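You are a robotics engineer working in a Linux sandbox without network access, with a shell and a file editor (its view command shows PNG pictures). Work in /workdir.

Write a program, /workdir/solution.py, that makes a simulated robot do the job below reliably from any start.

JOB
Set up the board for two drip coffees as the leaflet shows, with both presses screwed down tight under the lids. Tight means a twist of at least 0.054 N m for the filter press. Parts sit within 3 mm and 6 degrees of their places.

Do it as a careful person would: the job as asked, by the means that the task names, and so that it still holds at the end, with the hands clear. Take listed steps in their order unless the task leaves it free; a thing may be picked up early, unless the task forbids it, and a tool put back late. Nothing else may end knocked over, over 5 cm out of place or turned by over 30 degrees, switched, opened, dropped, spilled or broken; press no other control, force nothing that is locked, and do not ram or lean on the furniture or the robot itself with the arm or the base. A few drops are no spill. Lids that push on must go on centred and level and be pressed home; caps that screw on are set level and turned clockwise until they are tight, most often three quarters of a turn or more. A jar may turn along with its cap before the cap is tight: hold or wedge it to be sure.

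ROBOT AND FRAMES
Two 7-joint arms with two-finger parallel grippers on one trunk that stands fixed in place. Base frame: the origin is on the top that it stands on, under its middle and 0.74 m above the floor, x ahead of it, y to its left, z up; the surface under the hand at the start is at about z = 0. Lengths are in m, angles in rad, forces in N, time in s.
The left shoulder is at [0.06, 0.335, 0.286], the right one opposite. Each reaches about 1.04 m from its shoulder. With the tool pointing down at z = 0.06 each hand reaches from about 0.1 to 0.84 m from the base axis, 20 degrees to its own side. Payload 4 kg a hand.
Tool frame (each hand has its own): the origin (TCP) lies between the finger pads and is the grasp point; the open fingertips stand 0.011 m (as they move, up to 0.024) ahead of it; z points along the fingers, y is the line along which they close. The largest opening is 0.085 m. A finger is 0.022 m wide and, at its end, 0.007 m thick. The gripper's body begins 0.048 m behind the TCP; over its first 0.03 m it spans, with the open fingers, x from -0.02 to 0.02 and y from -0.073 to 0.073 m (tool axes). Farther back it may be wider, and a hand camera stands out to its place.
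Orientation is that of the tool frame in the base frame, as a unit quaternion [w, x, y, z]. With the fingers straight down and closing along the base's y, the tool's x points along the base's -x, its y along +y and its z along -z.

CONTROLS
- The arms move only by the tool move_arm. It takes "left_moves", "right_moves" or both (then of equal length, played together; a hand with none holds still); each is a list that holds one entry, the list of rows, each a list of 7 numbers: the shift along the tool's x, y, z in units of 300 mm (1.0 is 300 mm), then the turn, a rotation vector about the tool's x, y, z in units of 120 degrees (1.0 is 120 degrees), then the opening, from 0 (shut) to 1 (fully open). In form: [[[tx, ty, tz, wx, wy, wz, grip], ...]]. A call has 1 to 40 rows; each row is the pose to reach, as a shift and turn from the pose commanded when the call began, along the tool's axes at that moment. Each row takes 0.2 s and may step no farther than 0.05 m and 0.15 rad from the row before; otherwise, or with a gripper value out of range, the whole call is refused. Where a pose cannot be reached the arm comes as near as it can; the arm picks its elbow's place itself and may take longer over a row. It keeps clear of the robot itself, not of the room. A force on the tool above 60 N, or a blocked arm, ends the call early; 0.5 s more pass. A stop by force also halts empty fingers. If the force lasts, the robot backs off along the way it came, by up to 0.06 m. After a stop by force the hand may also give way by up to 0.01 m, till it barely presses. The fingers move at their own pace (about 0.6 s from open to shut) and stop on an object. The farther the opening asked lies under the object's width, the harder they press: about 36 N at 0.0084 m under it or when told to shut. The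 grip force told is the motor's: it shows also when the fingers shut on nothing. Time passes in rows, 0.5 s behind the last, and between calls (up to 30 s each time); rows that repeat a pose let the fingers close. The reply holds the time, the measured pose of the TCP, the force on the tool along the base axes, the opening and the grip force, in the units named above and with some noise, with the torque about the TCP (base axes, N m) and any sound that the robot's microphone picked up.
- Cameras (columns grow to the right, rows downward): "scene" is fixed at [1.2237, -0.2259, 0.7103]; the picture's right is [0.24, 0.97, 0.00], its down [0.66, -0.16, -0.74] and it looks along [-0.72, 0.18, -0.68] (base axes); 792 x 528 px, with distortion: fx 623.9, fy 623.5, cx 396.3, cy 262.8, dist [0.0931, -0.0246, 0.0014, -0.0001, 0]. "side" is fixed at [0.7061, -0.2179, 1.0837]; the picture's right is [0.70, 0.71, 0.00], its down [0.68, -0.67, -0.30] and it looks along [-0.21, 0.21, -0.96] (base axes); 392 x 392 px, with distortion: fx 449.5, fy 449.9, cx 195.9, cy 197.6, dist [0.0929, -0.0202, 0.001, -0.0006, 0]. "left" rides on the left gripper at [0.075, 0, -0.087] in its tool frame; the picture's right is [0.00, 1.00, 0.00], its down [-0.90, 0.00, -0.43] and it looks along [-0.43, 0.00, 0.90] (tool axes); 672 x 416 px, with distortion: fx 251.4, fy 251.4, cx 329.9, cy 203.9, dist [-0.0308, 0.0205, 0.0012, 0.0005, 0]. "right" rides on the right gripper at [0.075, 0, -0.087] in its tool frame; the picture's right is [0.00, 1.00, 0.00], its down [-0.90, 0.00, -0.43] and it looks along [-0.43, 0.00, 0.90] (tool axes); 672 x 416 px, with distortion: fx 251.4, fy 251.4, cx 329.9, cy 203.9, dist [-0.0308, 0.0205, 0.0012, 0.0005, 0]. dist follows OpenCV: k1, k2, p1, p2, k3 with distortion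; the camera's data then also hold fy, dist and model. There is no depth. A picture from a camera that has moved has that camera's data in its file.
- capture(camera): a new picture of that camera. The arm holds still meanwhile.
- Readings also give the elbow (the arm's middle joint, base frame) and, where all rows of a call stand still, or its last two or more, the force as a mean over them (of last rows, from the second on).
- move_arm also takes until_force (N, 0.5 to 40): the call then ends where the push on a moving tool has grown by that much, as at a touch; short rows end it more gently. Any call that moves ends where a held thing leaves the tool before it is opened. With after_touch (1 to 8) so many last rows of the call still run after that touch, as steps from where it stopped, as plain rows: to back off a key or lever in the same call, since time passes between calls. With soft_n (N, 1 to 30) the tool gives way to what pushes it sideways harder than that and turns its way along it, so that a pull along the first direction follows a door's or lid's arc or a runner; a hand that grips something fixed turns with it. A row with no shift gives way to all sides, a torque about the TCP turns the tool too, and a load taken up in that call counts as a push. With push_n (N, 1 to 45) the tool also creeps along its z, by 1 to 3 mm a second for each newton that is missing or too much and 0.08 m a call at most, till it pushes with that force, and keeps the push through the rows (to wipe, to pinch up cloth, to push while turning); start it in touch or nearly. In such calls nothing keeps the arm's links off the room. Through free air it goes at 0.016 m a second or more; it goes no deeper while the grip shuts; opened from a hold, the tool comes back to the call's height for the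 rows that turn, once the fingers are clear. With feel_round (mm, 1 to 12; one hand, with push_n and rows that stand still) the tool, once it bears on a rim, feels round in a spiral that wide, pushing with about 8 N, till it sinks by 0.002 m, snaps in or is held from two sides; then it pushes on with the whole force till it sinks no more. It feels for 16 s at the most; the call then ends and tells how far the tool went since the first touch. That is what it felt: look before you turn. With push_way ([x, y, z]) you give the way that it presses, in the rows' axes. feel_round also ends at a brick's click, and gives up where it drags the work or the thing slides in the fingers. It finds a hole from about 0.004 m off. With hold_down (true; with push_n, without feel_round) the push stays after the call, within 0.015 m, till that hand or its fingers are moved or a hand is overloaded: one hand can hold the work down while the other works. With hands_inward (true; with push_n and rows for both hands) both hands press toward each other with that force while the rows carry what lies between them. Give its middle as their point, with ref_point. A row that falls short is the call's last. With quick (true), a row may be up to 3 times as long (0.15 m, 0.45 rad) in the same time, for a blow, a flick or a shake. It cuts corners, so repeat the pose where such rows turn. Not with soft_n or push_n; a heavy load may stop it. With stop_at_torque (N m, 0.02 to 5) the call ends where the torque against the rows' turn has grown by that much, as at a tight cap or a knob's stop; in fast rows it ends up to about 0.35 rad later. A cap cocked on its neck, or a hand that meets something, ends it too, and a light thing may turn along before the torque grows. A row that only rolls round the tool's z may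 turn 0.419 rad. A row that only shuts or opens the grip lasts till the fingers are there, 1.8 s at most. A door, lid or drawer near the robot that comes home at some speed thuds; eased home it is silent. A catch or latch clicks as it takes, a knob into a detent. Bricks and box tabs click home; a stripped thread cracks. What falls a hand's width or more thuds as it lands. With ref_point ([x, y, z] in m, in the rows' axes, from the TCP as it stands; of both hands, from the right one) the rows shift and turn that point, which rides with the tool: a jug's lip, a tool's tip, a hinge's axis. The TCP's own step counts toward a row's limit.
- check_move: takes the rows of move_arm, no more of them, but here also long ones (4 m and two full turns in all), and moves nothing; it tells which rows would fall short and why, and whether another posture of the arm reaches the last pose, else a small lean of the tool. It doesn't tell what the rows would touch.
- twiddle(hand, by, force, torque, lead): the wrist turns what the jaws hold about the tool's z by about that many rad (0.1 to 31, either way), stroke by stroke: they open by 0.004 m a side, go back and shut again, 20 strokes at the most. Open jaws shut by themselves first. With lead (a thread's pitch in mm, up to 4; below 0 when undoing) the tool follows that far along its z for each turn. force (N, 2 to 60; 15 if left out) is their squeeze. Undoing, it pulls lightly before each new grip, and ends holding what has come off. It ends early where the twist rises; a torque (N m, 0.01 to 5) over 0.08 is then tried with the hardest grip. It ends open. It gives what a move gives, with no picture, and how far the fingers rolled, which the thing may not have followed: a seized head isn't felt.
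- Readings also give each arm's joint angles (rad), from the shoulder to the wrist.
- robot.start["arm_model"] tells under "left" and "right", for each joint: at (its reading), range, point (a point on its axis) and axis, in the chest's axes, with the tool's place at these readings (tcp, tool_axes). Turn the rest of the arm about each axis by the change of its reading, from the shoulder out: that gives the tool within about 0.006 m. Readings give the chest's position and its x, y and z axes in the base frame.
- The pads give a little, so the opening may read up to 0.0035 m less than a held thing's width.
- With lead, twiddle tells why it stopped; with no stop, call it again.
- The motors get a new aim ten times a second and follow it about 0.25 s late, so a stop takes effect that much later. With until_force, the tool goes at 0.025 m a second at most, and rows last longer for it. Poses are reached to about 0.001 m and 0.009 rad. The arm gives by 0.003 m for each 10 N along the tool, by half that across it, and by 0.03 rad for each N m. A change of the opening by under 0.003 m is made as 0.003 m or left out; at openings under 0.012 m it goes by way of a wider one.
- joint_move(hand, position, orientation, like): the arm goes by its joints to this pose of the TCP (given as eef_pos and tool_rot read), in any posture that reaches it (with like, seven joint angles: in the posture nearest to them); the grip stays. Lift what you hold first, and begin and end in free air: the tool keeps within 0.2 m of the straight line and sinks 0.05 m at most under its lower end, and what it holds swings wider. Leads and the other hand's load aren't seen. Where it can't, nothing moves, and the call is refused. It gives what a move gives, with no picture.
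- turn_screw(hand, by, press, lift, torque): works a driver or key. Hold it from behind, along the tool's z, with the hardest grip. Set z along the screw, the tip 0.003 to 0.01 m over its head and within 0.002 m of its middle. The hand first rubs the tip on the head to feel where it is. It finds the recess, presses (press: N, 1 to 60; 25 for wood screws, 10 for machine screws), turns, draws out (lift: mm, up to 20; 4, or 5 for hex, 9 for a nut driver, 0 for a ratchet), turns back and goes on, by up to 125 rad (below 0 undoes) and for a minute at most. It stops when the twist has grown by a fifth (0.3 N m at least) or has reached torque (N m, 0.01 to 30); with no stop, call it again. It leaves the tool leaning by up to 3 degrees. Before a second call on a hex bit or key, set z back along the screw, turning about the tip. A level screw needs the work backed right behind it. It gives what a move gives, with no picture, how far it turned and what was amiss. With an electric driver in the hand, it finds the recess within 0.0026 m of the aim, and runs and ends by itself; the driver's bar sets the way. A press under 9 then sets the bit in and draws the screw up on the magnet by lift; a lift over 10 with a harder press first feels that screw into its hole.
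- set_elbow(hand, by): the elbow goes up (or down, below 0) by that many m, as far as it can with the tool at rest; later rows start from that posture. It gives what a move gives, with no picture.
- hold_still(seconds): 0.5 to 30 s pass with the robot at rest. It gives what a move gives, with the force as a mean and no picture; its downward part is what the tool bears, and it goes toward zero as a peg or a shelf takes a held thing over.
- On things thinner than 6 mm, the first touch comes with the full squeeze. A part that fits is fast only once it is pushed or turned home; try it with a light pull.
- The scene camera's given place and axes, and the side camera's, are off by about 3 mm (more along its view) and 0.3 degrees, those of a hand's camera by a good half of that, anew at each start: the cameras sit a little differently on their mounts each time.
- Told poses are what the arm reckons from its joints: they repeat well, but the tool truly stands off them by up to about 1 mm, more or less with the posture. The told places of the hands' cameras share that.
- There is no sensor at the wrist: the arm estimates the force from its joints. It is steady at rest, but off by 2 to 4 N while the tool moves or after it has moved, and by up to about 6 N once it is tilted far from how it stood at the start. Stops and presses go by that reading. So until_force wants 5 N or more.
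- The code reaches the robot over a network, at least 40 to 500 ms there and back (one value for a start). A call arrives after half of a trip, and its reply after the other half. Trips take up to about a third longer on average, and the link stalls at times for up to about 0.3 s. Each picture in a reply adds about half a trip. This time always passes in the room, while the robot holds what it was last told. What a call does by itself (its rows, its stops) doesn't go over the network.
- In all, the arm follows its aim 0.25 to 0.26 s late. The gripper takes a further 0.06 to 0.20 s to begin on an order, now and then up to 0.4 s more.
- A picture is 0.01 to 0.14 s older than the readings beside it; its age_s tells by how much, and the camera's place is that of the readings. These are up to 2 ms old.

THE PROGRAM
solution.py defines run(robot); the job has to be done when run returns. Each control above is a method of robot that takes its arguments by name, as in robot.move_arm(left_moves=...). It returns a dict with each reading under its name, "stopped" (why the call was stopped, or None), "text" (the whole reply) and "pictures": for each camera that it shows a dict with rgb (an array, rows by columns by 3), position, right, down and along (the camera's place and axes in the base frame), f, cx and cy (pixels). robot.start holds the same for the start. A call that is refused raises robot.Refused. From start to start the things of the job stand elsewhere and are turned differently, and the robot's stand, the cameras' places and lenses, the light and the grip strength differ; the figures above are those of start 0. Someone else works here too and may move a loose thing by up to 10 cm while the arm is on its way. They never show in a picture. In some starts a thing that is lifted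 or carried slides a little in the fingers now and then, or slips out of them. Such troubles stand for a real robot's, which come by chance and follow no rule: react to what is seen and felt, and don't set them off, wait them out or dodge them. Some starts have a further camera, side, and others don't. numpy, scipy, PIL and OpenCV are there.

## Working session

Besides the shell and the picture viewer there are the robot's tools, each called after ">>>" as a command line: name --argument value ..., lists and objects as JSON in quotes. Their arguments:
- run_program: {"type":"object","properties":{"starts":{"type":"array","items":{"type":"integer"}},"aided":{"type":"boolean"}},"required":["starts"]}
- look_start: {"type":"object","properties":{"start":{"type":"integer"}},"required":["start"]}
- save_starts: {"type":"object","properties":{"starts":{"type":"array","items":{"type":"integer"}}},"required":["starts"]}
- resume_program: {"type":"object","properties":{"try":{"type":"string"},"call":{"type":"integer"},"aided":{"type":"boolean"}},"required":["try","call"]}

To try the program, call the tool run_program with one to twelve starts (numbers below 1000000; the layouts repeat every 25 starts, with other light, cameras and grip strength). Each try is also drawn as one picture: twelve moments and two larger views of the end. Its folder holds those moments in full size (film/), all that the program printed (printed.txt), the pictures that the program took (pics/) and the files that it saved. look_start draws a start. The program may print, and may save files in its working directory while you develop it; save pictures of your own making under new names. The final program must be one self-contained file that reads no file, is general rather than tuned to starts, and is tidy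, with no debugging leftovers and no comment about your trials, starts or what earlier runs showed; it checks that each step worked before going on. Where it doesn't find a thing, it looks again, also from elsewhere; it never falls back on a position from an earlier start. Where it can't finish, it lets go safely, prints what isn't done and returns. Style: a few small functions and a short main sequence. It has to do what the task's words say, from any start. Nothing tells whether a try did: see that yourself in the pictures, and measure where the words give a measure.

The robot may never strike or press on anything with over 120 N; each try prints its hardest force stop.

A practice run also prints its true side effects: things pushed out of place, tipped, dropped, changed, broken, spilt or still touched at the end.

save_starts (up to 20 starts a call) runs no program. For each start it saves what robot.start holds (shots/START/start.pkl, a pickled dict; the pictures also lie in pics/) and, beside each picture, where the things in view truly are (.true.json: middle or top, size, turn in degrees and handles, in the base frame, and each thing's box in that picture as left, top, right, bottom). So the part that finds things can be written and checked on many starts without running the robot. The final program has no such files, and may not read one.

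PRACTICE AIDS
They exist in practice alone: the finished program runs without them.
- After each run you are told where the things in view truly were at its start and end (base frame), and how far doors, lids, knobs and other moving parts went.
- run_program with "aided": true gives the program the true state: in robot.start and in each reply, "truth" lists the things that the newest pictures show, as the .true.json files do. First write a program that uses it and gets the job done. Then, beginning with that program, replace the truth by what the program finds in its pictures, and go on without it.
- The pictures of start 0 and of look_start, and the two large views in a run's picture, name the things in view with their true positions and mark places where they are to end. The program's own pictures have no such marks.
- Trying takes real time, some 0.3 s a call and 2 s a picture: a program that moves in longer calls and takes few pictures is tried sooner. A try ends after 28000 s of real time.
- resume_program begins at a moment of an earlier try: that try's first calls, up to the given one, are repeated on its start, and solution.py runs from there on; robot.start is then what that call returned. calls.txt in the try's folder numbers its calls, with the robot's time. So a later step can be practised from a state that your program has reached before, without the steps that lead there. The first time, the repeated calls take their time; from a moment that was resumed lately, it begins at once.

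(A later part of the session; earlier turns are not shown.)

```bash
cd /workdir && ls -la . dev && cat mk_truth.sh && cat dev/p0_head.py dev/p1_geom.py
```

```text
.:
total 420
drwxr-xr-x  9 agent agent   4096 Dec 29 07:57 .
drwxr-xr-x 22 root  root    4096 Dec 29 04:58 ..
drwxr-xr-x  2 agent agent   4096 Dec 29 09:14 dev
drwxr-xr-x  2 agent agent   4096 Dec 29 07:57 dev_v1
-rw-r--r--  1 agent agent    806 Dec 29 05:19 lay.py
-rw-r--r--  1 agent agent 357569 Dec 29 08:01 log.pkl
-rw-r--r--  1 agent agent    122 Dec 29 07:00 mk_truth.sh
drwxr-xr-x  2 agent agent   4096 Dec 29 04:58 pics
drwxr-xr-x 37 agent agent   4096 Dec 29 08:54 runs
drwxr-xr-x 42 agent agent   4096 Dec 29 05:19 shots
-rw-r--r--  1 agent agent  22702 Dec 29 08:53 solution.py
drwxr-xr-x  3 agent agent   4096 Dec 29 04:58 start0
drwxr-xr-x  2 agent agent   4096 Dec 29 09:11 v

dev:
total 140
drwxr-xr-x 2 agent agent  4096 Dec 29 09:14 .
drwxr-xr-x 9 agent agent  4096 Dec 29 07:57 ..
-rw-r--r-- 1 agent agent  4107 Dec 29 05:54 base.py
-rw-r--r-- 1 agent agent  1297 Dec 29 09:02 data.py
-rw-r--r-- 1 agent agent   834 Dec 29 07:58 dbg.py
-rw-r--r-- 1 agent agent  1495 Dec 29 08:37 ev.py
-rw-r--r-- 1 agent agent  2428 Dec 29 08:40 feas.py
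-rw-r--r-- 1 agent agent   987 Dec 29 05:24 k0.py
-rw-r--r-- 1 agent agent  1377 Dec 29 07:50 lg.py
-rw-r--r-- 1 agent agent  4900 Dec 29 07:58 mock.py
-rw-r--r-- 1 agent agent  3305 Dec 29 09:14 p0_head.py
-rw-r--r-- 1 agent agent  5893 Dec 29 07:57 p1_geom.py
-rw-r--r-- 1 agent agent  2033 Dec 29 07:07 p2_truth.py
-rw-r--r-- 1 agent agent  6877 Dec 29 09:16 p2_vision.py
-rw-r--r-- 1 agent agent 10525 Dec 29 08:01 p3_arm.py
-rw-r--r-- 1 agent agent 13380 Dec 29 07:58 p4_skills.py
-rw-r--r-- 1 agent agent  1677 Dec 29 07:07 p9_dev.py
-rw-r--r-- 1 agent agent   983 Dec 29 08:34 scr.py
-rw-r--r-- 1 agent agent   457 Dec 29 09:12 t_cal.py
-rw-r--r-- 1 agent agent  1240 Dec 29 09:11 t_cal2.py
-rw-r--r-- 1 agent agent  1121 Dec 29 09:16 t_fit.py
-rw-r--r-- 1 agent agent   569 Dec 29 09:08 t_out.py
-rw-r--r-- 1 agent agent  1949 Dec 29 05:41 vis.py
-rw-r--r-- 1 agent agent  1748 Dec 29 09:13 vt.py
-rw-r--r-- 1 agent agent  2225 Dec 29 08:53 x1.py
-rw-r--r-- 1 agent agent   891 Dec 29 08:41 x_head.py
cd /workdir; cat dev/p0_head.py dev/p1_geom.py dev/p2_truth.py dev/p3_arm.py dev/p4_skills.py dev/p9_dev.py > solution.py
"""Set up the board for two drip coffees: tin, glasses, plates, chambers, presses, lids.

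A pose is [x, y, z, heading, tilt]: the fingers close level and across the heading, the
hand camera stands out along it, and the tool leans from the vertical towards it by tilt.
Lengths are in m and angles in rad.
"""
from collections import namedtuple
from dataclasses import dataclass, field

import cv2
import numpy as np
from scipy.optimize import least_squares
from scipy.spatial.transform import Rotation

# width: between the pads; tips: lowest fingertip height over the part's foot; seat: height
# of its foot once assembled; rings: (radius, height) of the edges that show from above.
Kind = namedtuple("Kind", "radius height width tips seat rings")
KINDS = {
    "tin": Kind(0.024, 0.046, 0.048, 0.026, 0.012, [(0.024, 0.046)]),
    "glass": Kind(0.029, 0.072, 0.057, 0.046, 0.012, [(0.0274, 0.072)]),
    "plate": Kind(0.038, 0.018, 0.058, 0.009, 0.078, [(0.0382, 0.008), (0.0278, 0.0175)]),
    "chamber": Kind(0.037, 0.055, 0.051, 0.035, 0.086, [(0.0243, 0.055)]),
    "press": Kind(0.022, 0.045, 0.016, 0.035, 0.1075, [(0.0222, 0.002), (0.007, 0.045)]),
    "lid": Kind(0.028, 0.033, 0.015, 0.023, 0.136, [(0.0282, 0.007), (0.007, 0.033)]),
}
STEPS = [("tin", 0)] + [(name, slot) for name in list(KINDS)[1:] for slot in (-1, 1)]
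BOARD = np.array([0.135, 0.05, 0.02])      # half length, half width, top
PITCH = 0.085                              # from recess to recess
RECESS = [(0.0253, 0)]                     # its edge, as a ring
LEAFLET = np.array([0.21, 0.097, 0.265])   # half length, half depth, top
SLOPE = np.radians(60)                     # of the leaflet's sheet
HANDLE_TOP = 0.047                         # over the chamber's foot
THREAD = 8 * np.pi                         # turn of a press from its first bite to its stop

SHOULDERS = {"left": np.array([0.06, 0.33, 0.286]), "right": np.array([0.06, -0.33, 0.286])}
UPPER_ARM, FOREARM, HAND = 0.4208, 0.3143, 0.3095
SPAN = (0.255, 0.728)                      # from shoulder to wrist
JOINT_LIMITS = np.array([(-2.8, -0.18, 0.28, -2, -1.95, -2.1), (2.8, 2.0, 2.5, 2, 1.95, 2.1)])
STIFFNESS = 2300                           # N/m along the tool
FULL_OPENING = 0.085
LENS, SIGHT = np.array([0.075, 0, -0.087]), np.array([-0.43, 0, 0.9])   # hand camera, tool frame
HOVER = 0.09
RIM_GRIP = 0.1675                          # TCP height on a press's knob, fingertips over the rim
TILTS = np.radians([0, 10, 20, 30, 38, 45, 51, 57, -10, -20, -30])
UP = np.array([0, 0, 1.0, 0, 0])
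TURN = np.array([0, 0, 0, 1.0, 0])
# The robot's post, pole and arm columns as upright cylinders: x, y, z, radius, half height.
TRUNK = ([(0, 0, 0, 0.055, 0.09), (0.045, 0, 0, 0.035, 0.09), (-0.06, 0, 0, 0.04, 0.09)]
         + [(0.018 - 0.23 * z, 0, z, 0.024, 0.03) for z in np.arange(0.11, 0.8, 0.06)]
         + [(x, y, 0, 0.06, 0.36) for x, y, _ in SHOULDERS.values()])


class Trouble(Exception):
    """A step did not work out."""


@dataclass(eq=False)
class Part:
    name: str
    foot: np.ndarray
    yaw: float = 0.0
    slot: int = None                       # the recess it is assembled in, if any
    turned: float = 0.0                    # how far a press has been screwed in

    @property
    def kind(self):
        return KINDS[self.name]


# ---------------------------------------------------------------- geometry

def wrap(angle, period=2 * np.pi):
    return (angle + period / 2) % period - period / 2


def direction(angle):
    return np.stack([np.cos(angle), np.sin(angle), np.zeros_like(angle)], -1)


def on_table(place, points):
    """Points given in the frame [x, y, yaw] of a thing on the table, in the base frame."""
    place, points = np.asarray(place, float)[..., None, :], np.asarray(points, float)
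    along, across = direction(place[..., 2]), direction(place[..., 2] + np.pi / 2)
    return place * [1, 1, 0] + points[:, :1] * along + points[:, 1:2] * across + points * [0, 0, 1]


def tool_axes(poses):
    """The tool's x, y and z as the columns of a matrix for each pose."""
    ahead, tilt, up = direction(poses[..., 3]), poses[..., 4:5], UP[:3]
    x, z = ahead * np.cos(tilt) + up * np.sin(tilt), ahead * np.sin(tilt) - up * np.cos(tilt)
    return np.stack([x, np.cross(z, x), z], -1)


def backed_off(poses, by):
    out = np.array(poses, float)
    out[..., :3] -= by * tool_axes(out)[..., 2]
    return out


def finger_lead(opening):
    """How far the fingertips stand ahead of the TCP."""
    return np.sqrt(0.057 ** 2 - ((opening - 0.0118) / 2) ** 2) - 0.0327


def to_polar(side, poses):
    """Azimuth, radius and height of the wrist from the shoulder, relative heading, tilt."""
    x, y, z = np.moveaxis(backed_off(poses, HAND)[..., :3] - SHOULDERS[side], -1, 0)
    azimuth = np.arctan2(y, x)
    return np.stack([azimuth, np.hypot(x, y), z, wrap(poses[..., 3] - azimuth), poses[..., 4]], -1)


def from_polar(side, polar):
    azimuth, radius, z, turn, tilt = np.moveaxis(np.asarray(polar, float), -1, 0)
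    x, y, shoulder_z = SHOULDERS[side]
    wrist = [x + radius * np.cos(azimuth), y + radius * np.sin(azimuth), shoulder_z + z]
    return backed_off(np.stack(wrist + [azimuth + turn, tilt], -1), -HAND)


def within_span(polar):
    """Polar poses with the radius cut to what the arm spans without leaning backwards."""
    polar = np.array(polar)
    z = polar[:, 2]
    near, far, upright = np.sqrt(np.maximum(
        [(SPAN[0] + 0.001) ** 2 - z ** 2, (SPAN[1] - 0.001) ** 2 - z ** 2, FOREARM ** 2 - (z - 0.415) ** 2], 0))
    polar[:, 1] = np.clip(polar[:, 1], np.maximum(near, upright - 0.07), far)
    return polar


def posture(side, poses):
    """Joint angles for poses, with the elbow up: the third joint stays at zero and is left out."""
    azimuth, radius, z = to_polar(side, poses)[:, :3].T
    cosine = (radius ** 2 + z ** 2 - UPPER_ARM ** 2 - FOREARM ** 2) / (2 * UPPER_ARM * FOREARM)
    elbow = np.arccos(np.clip(cosine, -1, 1))
    shoulder = np.arctan2(radius, z) - np.arctan2(FOREARM * np.sin(elbow), UPPER_ARM + FOREARM * np.cos(elbow))
    forearm = Rotation.from_euler("ZY", np.c_[azimuth, shoulder + elbow])
    wrist = (forearm.inv() * Rotation.from_matrix(tool_axes(poses) * [-1, -1, 1])).as_euler("ZYZ")
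    flipped = abs(wrist[:, 0]) > np.pi / 2
    wrist[flipped] = wrap(wrist[flipped] * [1, -1, 1] + [np.pi, 0, np.pi])
    return np.c_[azimuth, shoulder, elbow, wrist]


def limbs(side, joints):
    """Elbow, wrist, TCP and the tool's axes for joint angles."""
    upper_arm = Rotation.from_euler("ZY", joints[:, :2])
    forearm = upper_arm * Rotation.from_euler("Y", joints[:, 2:3])
    axes = (forearm * Rotation.from_euler("ZYZ", joints[:, 3:])).as_matrix() * [-1, -1, 1]
    elbow = SHOULDERS[side] + upper_arm.apply([0, 0, UPPER_ARM])
    wrist = elbow + forearm.apply([0, 0, FOREARM])
    return elbow, wrist, wrist + HAND * axes[:, :, 2], axes


def hand_balls(opening):
    """Balls (x, y, z, radius) in the tool frame that cover fingers, links, body and camera."""
    tip, pad, link = finger_lead(opening), opening / 2 + 0.006, 0.042 + 0.27 * opening
    balls = [(x, s * pad, tip - z, 0.008)
             for s in (-1, 1) for x in (-0.005, 0.005) for z in (0.008, 0.022)]
    balls += [(0, s * (pad + 0.004), tip - 0.04, 0.016) for s in (-1, 1)]
    balls += [(0, s * (link - 0.005), z, 0.021) for s in (-1, 1) for z in (-0.05, -0.075)]
    balls += [(0, 0, -0.075, 0.03), (0.07, 0, -0.1, 0.026), (-0.035, 0, -0.1, 0.028)]
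    balls += [(0.055, y, -0.15, 0.028) for y in (-0.028, 0.028)]
    balls += [(0, 0, z, 0.05) for z in np.linspace(-0.125, -HAND, 4)]
    return np.array(balls)


def arm_balls(side, joints, balls):
    """Centres and radii in the base frame of the hand's balls, followed by the arm's."""
    elbow, wrist, tcp, axes = limbs(side, joints)
    hand = tcp[:, None] + balls[:, :3] @ axes.transpose(0, 2, 1)
    links = [SHOULDERS[side] + t * (elbow - SHOULDERS[side]) for t in (0.55, 0.7, 0.85, 1)]
    links += [elbow + t * (wrist - elbow) for t in (0.25, 0.5, 0.75)]
    return np.hstack([hand, np.stack(links, 1)]), np.r_[balls[:, 3], [0.05] * len(links)]


def faces(place, normals, offsets):
    """The planes of a convex block that stands at [x, y, yaw], as rows of normal and offset."""
    normals = on_table([0, 0, place[2]], normals)
    return np.c_[normals, offsets + normals[:, :2] @ place[:2]]


def grasp_poses(part, foot, headings, tilt, tips):
    """Poses that hold a part standing at foot, with the lowest finger corner at tips."""
    poses = np.stack(np.broadcast_arrays(*foot, headings, tilt), -1).astype(float)
    axes = tool_axes(poses)
    corner = 0.011 * np.clip(poses[..., 4:5] / 0.8, -1, 1)
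    poses[..., :3] += corner * axes[..., 0] - finger_lead(part.kind.width) * axes[..., 2]
    poses[..., 2] += tips + (0.011 - abs(corner[..., 0])) * abs(np.sin(poses[..., 4]))
    return poses


def tip_height(part, headings):
    """A chamber is held above its handles unless they point along the fingers' gap."""
    if part.name != "chamber":
        return np.full(np.shape(headings), part.kind.tips)
    return np.where(abs(wrap(headings - part.yaw, np.pi)) < 0.45, part.kind.tips, HANDLE_TOP)
```

```bash
cd /workdir && cat dev/p2_truth.py dev/p2_vision.py
```

```text
# ---- truth-based stand-ins for vision (development only)
NAMES={'tin':'condensed milk tin','glass':'coffee glass','plate':'drip plate','chamber':'filter chamber','press':'filter press','lid':'filter lid'}
class Dev:
    truth=[]; known={}; log=[]; robot=None
def note(reply):
    tr=reply.get('truth') or []
    Dev.truth=tr
    for t in tr:
        if t['name'].split()[-1] in('board','leaflet'): Dev.known[t['name'].split()[-1]]=np.array([*t['centre'][:2],np.radians(t['yaw'])])
def remounted(p,mount):
    p=dict(p); p['truth']=Dev.truth; return p
def find_leaflet(p): return Dev.known['leaflet']
def find_board(p):
    b=Dev.known['board'].copy(); b[2]=wrap(b[2],np.pi); return b
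def fit_mount(v,b): return np.zeros(6),find_board(0)
def find_parts(pictures,table):
    out={}
    for tr in [p.get('truth',[]) for p in pictures]+[Dev.truth,Dev.robot.start['truth']]:
        for t in tr:
            n=t['name'].split()[-1]
            if n in KINDS and t['foot_top_z'][0]<0.005 and not any(k[0]==n and np.hypot(k[1]-t['centre'][0],k[2]-t['centre'][1])<0.03 for k in out) and sum(k[0]==n for k in out)<2:
                out[(n,*t['centre'][:2])]=Part(n,np.array([*t['centre'][:2],0.]),np.radians(t['yaw']))
    return list(out.values())
def sight(picture,part,reach):
    c=[t for t in picture['truth'] if t['name']==NAMES[part.name] and abs(t['foot_top_z'][0]-part.foot[2])<0.008]
    if not c: return False
    t=min(c,key=lambda t:np.hypot(*(np.array(t['centre'][:2])-part.foot[:2])))
    if np.hypot(*(np.array(t['centre'][:2])-part.foot[:2]))>reach: return False
    part.foot=np.array([*t['centre'][:2],part.foot[2]]); part.yaw=np.radians(t['yaw']); return True
def sight_seat(picture,table,slot):
    old=table.board; table.board=find_board(0)
    if np.hypot(*(old-table.board)[:2])>0.005:
        for p in table.parts:
            if p.slot is not None: p.foot[:2]=table.recess(p.slot)[:2]
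    b=table.stack(slot)[-1:]
    if not b: return table.recess(slot)
    return b[0].foot if sight(picture,b[0],0.01) else None
# ---------------------------------------------------------------- seeing

class View:
    """A picture as log brightness and redness, with its camera moved by a known error."""

    def __init__(self, picture, mount=np.zeros(6)):
        self.picture = picture
        axes = np.array([picture["right"], picture["down"], picture["along"]]).T
        self.position = picture["position"] + axes @ mount[:3]
        self.axes = axes @ Rotation.from_rotvec(mount[3:]).as_matrix()

    @cached_property
    def image(self):
        red, green, blue = cv2.split(np.log(np.float32(self.picture["rgb"]) + 12))
        return cv2.merge([(red + green + blue) / 3, red - green])

    def pixels(self, points):
        x, y, z = np.moveaxis((points - self.position) @ self.axes, -1, 0)
        x, y = x / np.maximum(z, 1e-3), y / np.maximum(z, 1e-3)
        camera, r = self.picture, np.minimum(x * x + y * y, 2.6)
        k1, k2, p1, p2, k3 = camera.get("dist", np.zeros(5))
        scale = 1 + r * (k1 + r * (k2 + r * k3)) + 2 * np.clip(p1 * y + p2 * x, -0.1, 0.1)
        return np.stack([camera["cx"] + camera["f"] * (x * scale + p2 * r),
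                         camera["cy"] + camera.get("fy", camera["f"]) * (y * scale + p1 * r)], -1)

    def plan(self, points):
        """The picture at a grid of points; NaN where it doesn't show them."""
        return cv2.remap(self.image, np.float32(self.pixels(points)), None, cv2.INTER_LINEAR,
                         borderValue=(np.nan, np.nan))


def grid(centre, reach, step):
    """A level square of points; x grows with the column and y with the row."""
    marks = step * np.arange(-round(reach / step), round(reach / step) + 1)
    return np.stack(np.broadcast_arrays(marks, marks[:, None], 0), -1) + centre


def frame(left, right, low, high, gap):
    """Pairs of points along a rectangle's sides: those within it, then those around it."""
    pairs = []
    for inset in (gap, -gap):
        pairs.append([(x, y) for x in np.linspace(left, right, 7)[1:-1] for y in (low + inset, high - inset)]
                     + [(x, y) for y in np.linspace(low, high, 5)[1:-1] for x in (left + inset, right - inset)])
    return np.array(pairs)


def board_outline(gap):
    x, y, z = BOARD
    return np.insert(frame(-x, x, -y, y, gap), 2, z, axis=2)


def leaflet_outline(gap):
    """The pale sheet against the room, and against the dark plan view printed on it."""
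    sheet = np.hstack([frame(-LEAFLET[0], LEAFLET[0], 0, 0.3, min(gap, 0.012)),
                       frame(0.01, 0.193, 0.013, 0.079, min(gap, 0.007))[::-1]])
    sheet[1, :16] = frame(-LEAFLET[0], LEAFLET[0], 0, 0.3, gap)[1]
    return sheet @ [(1, 0, 0), (0, np.cos(SLOPE), np.sin(SLOPE))] + [0, -LEAFLET[1], 0.003]


def search(views, outline, channels):
    """The place [x, y, yaw] where an outline stands out most, and by how much."""
    places = np.mgrid[0:1:0.025, -0.6:0.6:0.025, -np.pi:np.pi:np.pi / 12].reshape(3, -1).T
    steps = np.mgrid[-1:2, -1:2, -5:6:5].reshape(3, -1).T
    for gap in 0.03 * 0.7 ** np.arange(7):
        points = np.float32(on_table(places, outline(gap).reshape(-1, 3)))
        score = 0
        for view in views:
            seen = np.vstack([view.plan(part) for part in np.array_split(points, 4)]) @ channels
            score += np.nan_to_num(np.clip(np.subtract(*np.hsplit(seen, 2)), -1, 1)).mean(1)
        best = places[np.argsort(-score)[:600]]
        places = np.unique((best[:, None] + steps * gap / 3).reshape(-1, 3), axis=0)
    return best[0], score.max()


def ring_map(view, rings, centre, reach, step):
    """For a thing at each point of a grid: how well edges run along its rings, up to 1."""
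    maps = []
    for radius, height in rings:
        margin, point = round(radius / step) + 4, centre + [0, 0, height]
        pixel = max(step, np.linalg.norm(point - view.position) / view.picture["f"])
        plan = view.plan(grid(point, (round(reach / step) + margin) * step, step)) * np.float32([1, RED])
        plan = cv2.GaussianBlur(plan, (0, 0), BLUR * pixel / step)
        down, right = (np.nan_to_num(np.gradient(plan, axis=axis)) * (pixel / step) for axis in (0, 1))
        edges = ((right + 1j * down) ** 2).sum(-1) / ((right ** 2 + down ** 2).sum(-1) + FAINT ** 2) ** POW
        spokes = grid(0, margin * step, step) @ [1, 1j, 0]
        band = np.exp(-0.5 * ((abs(spokes) - radius) / (BAND * pixel)) ** 2)
        kernel = band * np.exp(2j * np.angle(spokes)) / band.sum()
        maps.append(cv2.matchTemplate(*(np.float32(np.dstack([a.real, a.imag])) for a in (edges, kernel)), cv2.TM_CCORR))
    return np.mean(maps, 0)
RED,BLUR,FAINT,BAND,POW=2,0.6,0.03,0.9,1


def peak(scores, points):
    best = np.unravel_index(scores.argmax(), scores.shape)
    return points[best], scores[best]


def centred(view, ring, foot):
    """The place near foot about which the picture of a ring is most alike all the way round."""
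    radii = ring[0] + np.linspace(-WIN, WIN, int(WIN/0.00015)+1)
    spokes = radii[:, None, None] * direction(np.linspace(0, 2 * np.pi, 90, endpoint=False)) + [0, 0, ring[1]]
    for reach in (0.0024, 0.0005):
        feet = grid(foot, reach, reach / 5).reshape(-1, 3)
        plans = view.plan(feet[:, None] + spokes.reshape(-1, 3)).reshape(len(feet), len(radii), -1, 2)
        slopes = np.nan_to_num(np.tanh((plans[:, 2:] - plans[:, :-2]) * [1, RED2] / SAT))
        foot = feet[(slopes.mean(2) ** 2).sum((1, 2)).argmax()]
    return foot
WIN,RED2,SAT=0.0025,2,0.2


def locate(view, rings, guess, reach):
    """The best place for the rings within reach of the guess, and its score."""
    foot, score = peak(ring_map(view, rings, guess, reach, 0.001), grid(guess, reach, 0.001))
    return centred(view, rings[0], foot), score


def fit_mount(pictures, board):
    """The hand camera's error and the board's place that explain the recesses in the pictures."""
    recesses = np.array([(slot * PITCH, 0, BOARD[2]) for slot in (-1, 0, 1)])

    def misses(values, marks):
        pixels = [View(picture, values[:6]).pixels(on_table(values[6:], recess[None])) - pixel
                  for picture, recess, pixel in marks]
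        return np.r_[np.ravel(pixels) / 0.4, values[:6] / [0.002, 0.002, 0.004, 0.003, 0.003, 0.003]]

    values = np.r_[np.zeros(6), board]
    for reach in (0.02, 0.004, 0.003):
        marks = []
        for view in (View(picture, values[:6]) for picture in pictures):
            for recess, guess in zip(recesses, on_table(values[6:], recesses)):
                seen, score = locate(view, RECESS, guess, reach)
                if score > 0.5:
                    marks.append((view.picture, recess, view.pixels(seen)))
        if len(marks) < 9:
            raise Trouble("the board's recesses are not in sight")
        values = least_squares(misses, values, args=(marks,), loss="soft_l1", x_scale=0.001).x
    return values[:6], values[6:]
```

```bash
cd /workdir && cat dev/p3_arm.py
```

```text
# ---------------------------------------------------------------- the table and the arms

@dataclass
class Table:
    """Where things stand, as last seen. Board and leaflet are placed by [x, y, yaw]."""
    leaflet: np.ndarray
    board: np.ndarray
    free_points: list
    parts: list = field(default_factory=list)

    def recess(self, slot):
        return on_table(self.board, [(slot * PITCH, 0, 0)])[0]

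    def stack(self, slot):
        return sorted((p for p in self.parts if p.slot == slot), key=lambda p: p.kind.seat)

    def loose(self, name=None):
        return [p for p in self.parts if p.slot is None and name in (None, p.name)]

    def blocks(self):
        """The board and the wedge of the leaflet, each as its planes."""
        sides = [(1, 0, 0), (-1, 0, 0), (0, 1, 0)]
        slope = np.array([0, -LEAFLET[2], 2 * LEAFLET[1]]) / np.hypot(LEAFLET[2], 2 * LEAFLET[1])
        reach = [*LEAFLET[[0, 0, 1, 2]], slope[2] * LEAFLET[2] / 2]
        return [faces(self.board, sides + [(0, -1, 0), (0, 0, 1)], BOARD[[0, 0, 1, 1, 2]]),
                faces(self.leaflet, sides + [(0, 0, 1), slope], reach)]

    def walls(self):
        """Where walls may be: behind the leaflet, and past the outermost things at both ends."""
        along = (np.array(self.free_points) - self.leaflet * [1, 1, 0]) @ direction(self.leaflet[2])
        ends = [max(along.max(), LEAFLET[0]) + 0.125, max(-along.min(), LEAFLET[0]) + 0.125]
        return faces(self.leaflet, [(1, 0, 0), (-1, 0, 0), (0, 1, 0)], ends + [0.13])

    def gap(self, centres, radii, more=(), skip=None):
        """The gap between each ball and the nearest thing, but for parts that stand at skip."""
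        parts = [p for p in self.parts if skip is None or np.hypot(*(p.foot - skip)[:2]) > 0.02]
        posts = np.array(TRUNK + list(more) + [(*p.foot, p.kind.radius, p.kind.height) for p in parts])
        x, y, z = np.moveaxis(centres[..., None, :] - posts[:, :3], -1, 0)
        gap = np.maximum(np.hypot(x, y) - posts[:, 3], abs(z) - posts[:, 4]).min(-1)
        for planes in self.blocks():
            gap = np.minimum(gap, (centres @ planes[:, :3].T - planes[:, 3]).max(-1))
        return gap - radii


class Arm:
    """One arm: its moves, its grip and its camera. The other arm rests while it works."""

    def __init__(self, robot, side, table):
        self.robot, self.side, self.table = robot, side, table
        self.reply = robot.start
        self.aim = None                    # the pose last commanded, which rows start from
        self.opening = FULL_OPENING
        self.other = self.rest_pose = self.load = None
        self.resting = False
        self.load_offset = np.zeros(3)     # the held part's foot in the tool frame
        self.mount = np.zeros(6)           # the camera's error: shift and turn in its own axes

    def reading(self, name):
        return np.array(self.reply[f"{self.side}_{name}"])

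    def pose(self):
        axes = Rotation.from_quat(np.roll(self.reading("tool_rot"), -1)).as_matrix()
        heading = np.arctan2(axes[0, 1], -axes[1, 1])
        return np.r_[self.reading("eef_pos"), heading, np.arctan2(axes[:, 2] @ direction(heading), -axes[2, 2])]

    def azimuth(self, point):
        x, y = np.moveaxis(np.asarray(point)[..., :2] - SHOULDERS[self.side][:2], -1, 0)
        return np.arctan2(y, x)

    def rows(self, poses):
        axes = tool_axes(self.aim)
        turns = Rotation.from_matrix(axes.T @ tool_axes(poses)).as_rotvec() / np.radians(120)
        grip = np.full(len(poses), self.opening / FULL_OPENING)
        return {f"{self.side}_moves": [np.c_[(poses[:, :3] - self.aim[:3]) @ axes / 0.3, turns, grip].tolist()]}

    def move(self, path, step=0.045, **options):
        """Take the tool straight through one pose or several. Tell whether it got to the end."""
        self.resting = False
        path = np.vstack([self.aim, path])
        path[:, 3] = np.unwrap(path[:, 3])
        change = np.diff(path, axis=0)
        turns = np.linalg.norm(change[:, 3:], axis=1)
        length = np.r_[0, np.maximum(np.linalg.norm(change[:, :3], axis=1) / step, turns / 0.125).cumsum()]
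        marks = np.linspace(0, length[-1], int(length[-1]) + 2)[1:]
        poses = np.stack([np.interp(marks, length, column) for column in path.T], 1)
        for part in np.array_split(poses, -(-len(poses) // (40 if turns.sum() < 2.9 else 22))):
            self.reply = self.robot.move_arm(**self.rows(part), **options)
            if self.reply["stopped"]:
                line = np.linspace(self.aim, part[-1], 1000)
                miss = line - self.pose()
                self.aim = line[(np.linalg.norm(miss[:, :3], axis=1) + 0.02 * abs(wrap(miss[:, 3]))).argmin()]
                return False
            self.aim = part[-1]
        return True

    def go(self, path, **options):
        if not self.move(path, **options):
            raise Trouble(f"the {self.side} arm was stopped on its way")

    def swing(self, joints):
        """Go to a posture by the joints, which keeps the elbow up."""
        _, _, (tcp,), (axes,) = limbs(self.side, joints[None])
        mirror = np.sign(SHOULDERS[self.side][1])
        like = np.insert(joints * [-mirror, 1, 1, mirror, 1, mirror], 2, 0)
        orientation = np.roll(Rotation.from_matrix(axes).as_quat(), 1)
        self.reply = self.robot.joint_move(hand=self.side, position=tcp.tolist(),
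                                           orientation=orientation.tolist(), like=like.tolist())
        self.aim, self.resting = self.pose(), False
        if self.reply["stopped"]:
            raise Trouble(f"the {self.side} arm was stopped on its way")

    def grip(self, opening):
        self.opening = opening
        self.reply = self.robot.move_arm(**self.rows(self.aim[None]))

    def holds(self, part):
        return abs(self.reading("gripper_width") - part.kind.width) < 0.003

    def balls(self):
        if self.load is None:
            return hand_balls(self.opening)
        kind = self.load.kind
        middle = self.load_offset + tool_axes(self.aim)[2] * kind.height / 2
        return np.vstack([hand_balls(kind.width), [*middle, np.hypot(kind.radius, kind.height / 2)]])

    def room(self, joints, balls, skip=None):
        """The least gap around hand and arm in each posture; negative where it can't be taken."""
        other = []
        if self.other.rest_pose is not None:
            other_joints = posture(self.other.side, self.other.rest_pose[None])
            (centres,), radii = arm_balls(self.other.side, other_joints, hand_balls(FULL_OPENING)[-8:])
            other = np.c_[centres, radii + 0.02, radii + 0.02]
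        able = ((joints > JOINT_LIMITS[0]) & (joints < JOINT_LIMITS[1])).all(1)
        room = np.full(len(joints), -1.0)
        if able.any():
            centres, radii = arm_balls(self.side, joints[able], balls)
            walls = self.table.walls()
            to_walls = (walls[:, 3] - centres[:, :len(balls)] @ walls[:, :3].T).min(-1) - balls[:, 3]
            room[able] = np.c_[self.table.gap(centres, radii, other, skip), to_walls].min(1)
        return room

    def rank(self, ways, costs, balls, skip=None):
        """Those ways (a few poses each) that are free, with their costs, the best first."""
        room = self.room(posture(self.side, ways.reshape(-1, 5)), balls, skip).reshape(len(ways), -1).min(1)
        costs = costs + 60 * np.maximum(0.02 - room, 0)
        return [(costs[i], ways[i]) for i in np.argsort(costs) if room[i] > 0.004]

    def route(self, goal):
        """Up, round the shoulder and down, as low and as straight as leaves room."""
        ends, balls = np.array([self.aim, goal]), self.balls()
        polar = to_polar(self.side, ends)
        enough = min(0.03, self.room(posture(self.side, ends), balls).min() - 0.003)
        best, best_room = None, min(0.008, enough)
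        for radius in (None, 0.4, 0.3, 0.2):
            for height in (0.18, 0.24, 0.3, 0.36, 0.42):
                tops = polar + np.maximum(height - ends[:, 2:3], 0) * UP
                up, down = (from_polar(self.side, within_span(np.linspace(*leg, 10))) for leg in zip(polar, tops))
                level = height + HAND - SHOULDERS[self.side][2]
                tucked = [(azimuth, radius, level, turn, 0) for azimuth, _, _, turn, _ in polar if radius]
                vias = posture(self.side, from_polar(self.side, within_span([tops[0], *tucked, tops[1]])))
                sweep = np.linspace(vias[:-1], vias[1:], 30).reshape(-1, 6)
                room = self.room(np.vstack([posture(self.side, np.vstack([up, down])), sweep]), balls).min()
                if room > best_room:
                    best, best_room = (up, vias, down[::-1]), room
                if room >= enough:
                    return best
        return best

    def follow(self, up, vias, down):
        if np.ptp(up, axis=0).max() > 0.004:
            self.go(up)
        for first, last in zip(vias, vias[1:]):
            for joints in np.linspace(first, last, int(np.linalg.norm((last - first)[:5]) / 1.1) + 2)[1:]:
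                self.swing(joints)
        self.aim = down[0]
        if np.ptp(down, axis=0).max() > 0:
            self.go(down)

    def travel(self, ranked):
        """Go to the first pose of the best way that can be followed, and return that way."""
        if self.other.rest_pose is not None:
            self.other.rest()
        for _, way in ranked[:12]:
            try:
                if route := self.route(way[0]):
                    self.follow(*route)
                    if not self.robot.check_move(**self.rows(way)).get(f"{self.side} hand would fall short"):
                        return way
            except self.robot.Refused as refusal:
                print("REFUSED", refusal)
                continue
        raise Trouble(f"the {self.side} arm finds no way")

    def unfold(self):
        """Turn the camera outwards, so that the wrist can roll either way, and go to rest."""
        position = self.pose()[:3] * [1, 1, 0] + [0, 0, 0.36]
        self.swing(posture(self.side, np.r_[position, self.azimuth(position), 0][None])[0])
        self.rest()

    def rest(self):
        """Wait high up, clear of the table and of the other arm."""
        if not self.resting:
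            poses = from_polar(self.side, [(a, 0.27, 0.58, 0, np.pi / 2) for a in np.linspace(-0.9, 0.9, 13)])
            self.rest_pose = self.travel(self.rank(poses[:, None], abs(wrap(poses[:, 3])), self.balls()))[0]
            self.resting = True
```

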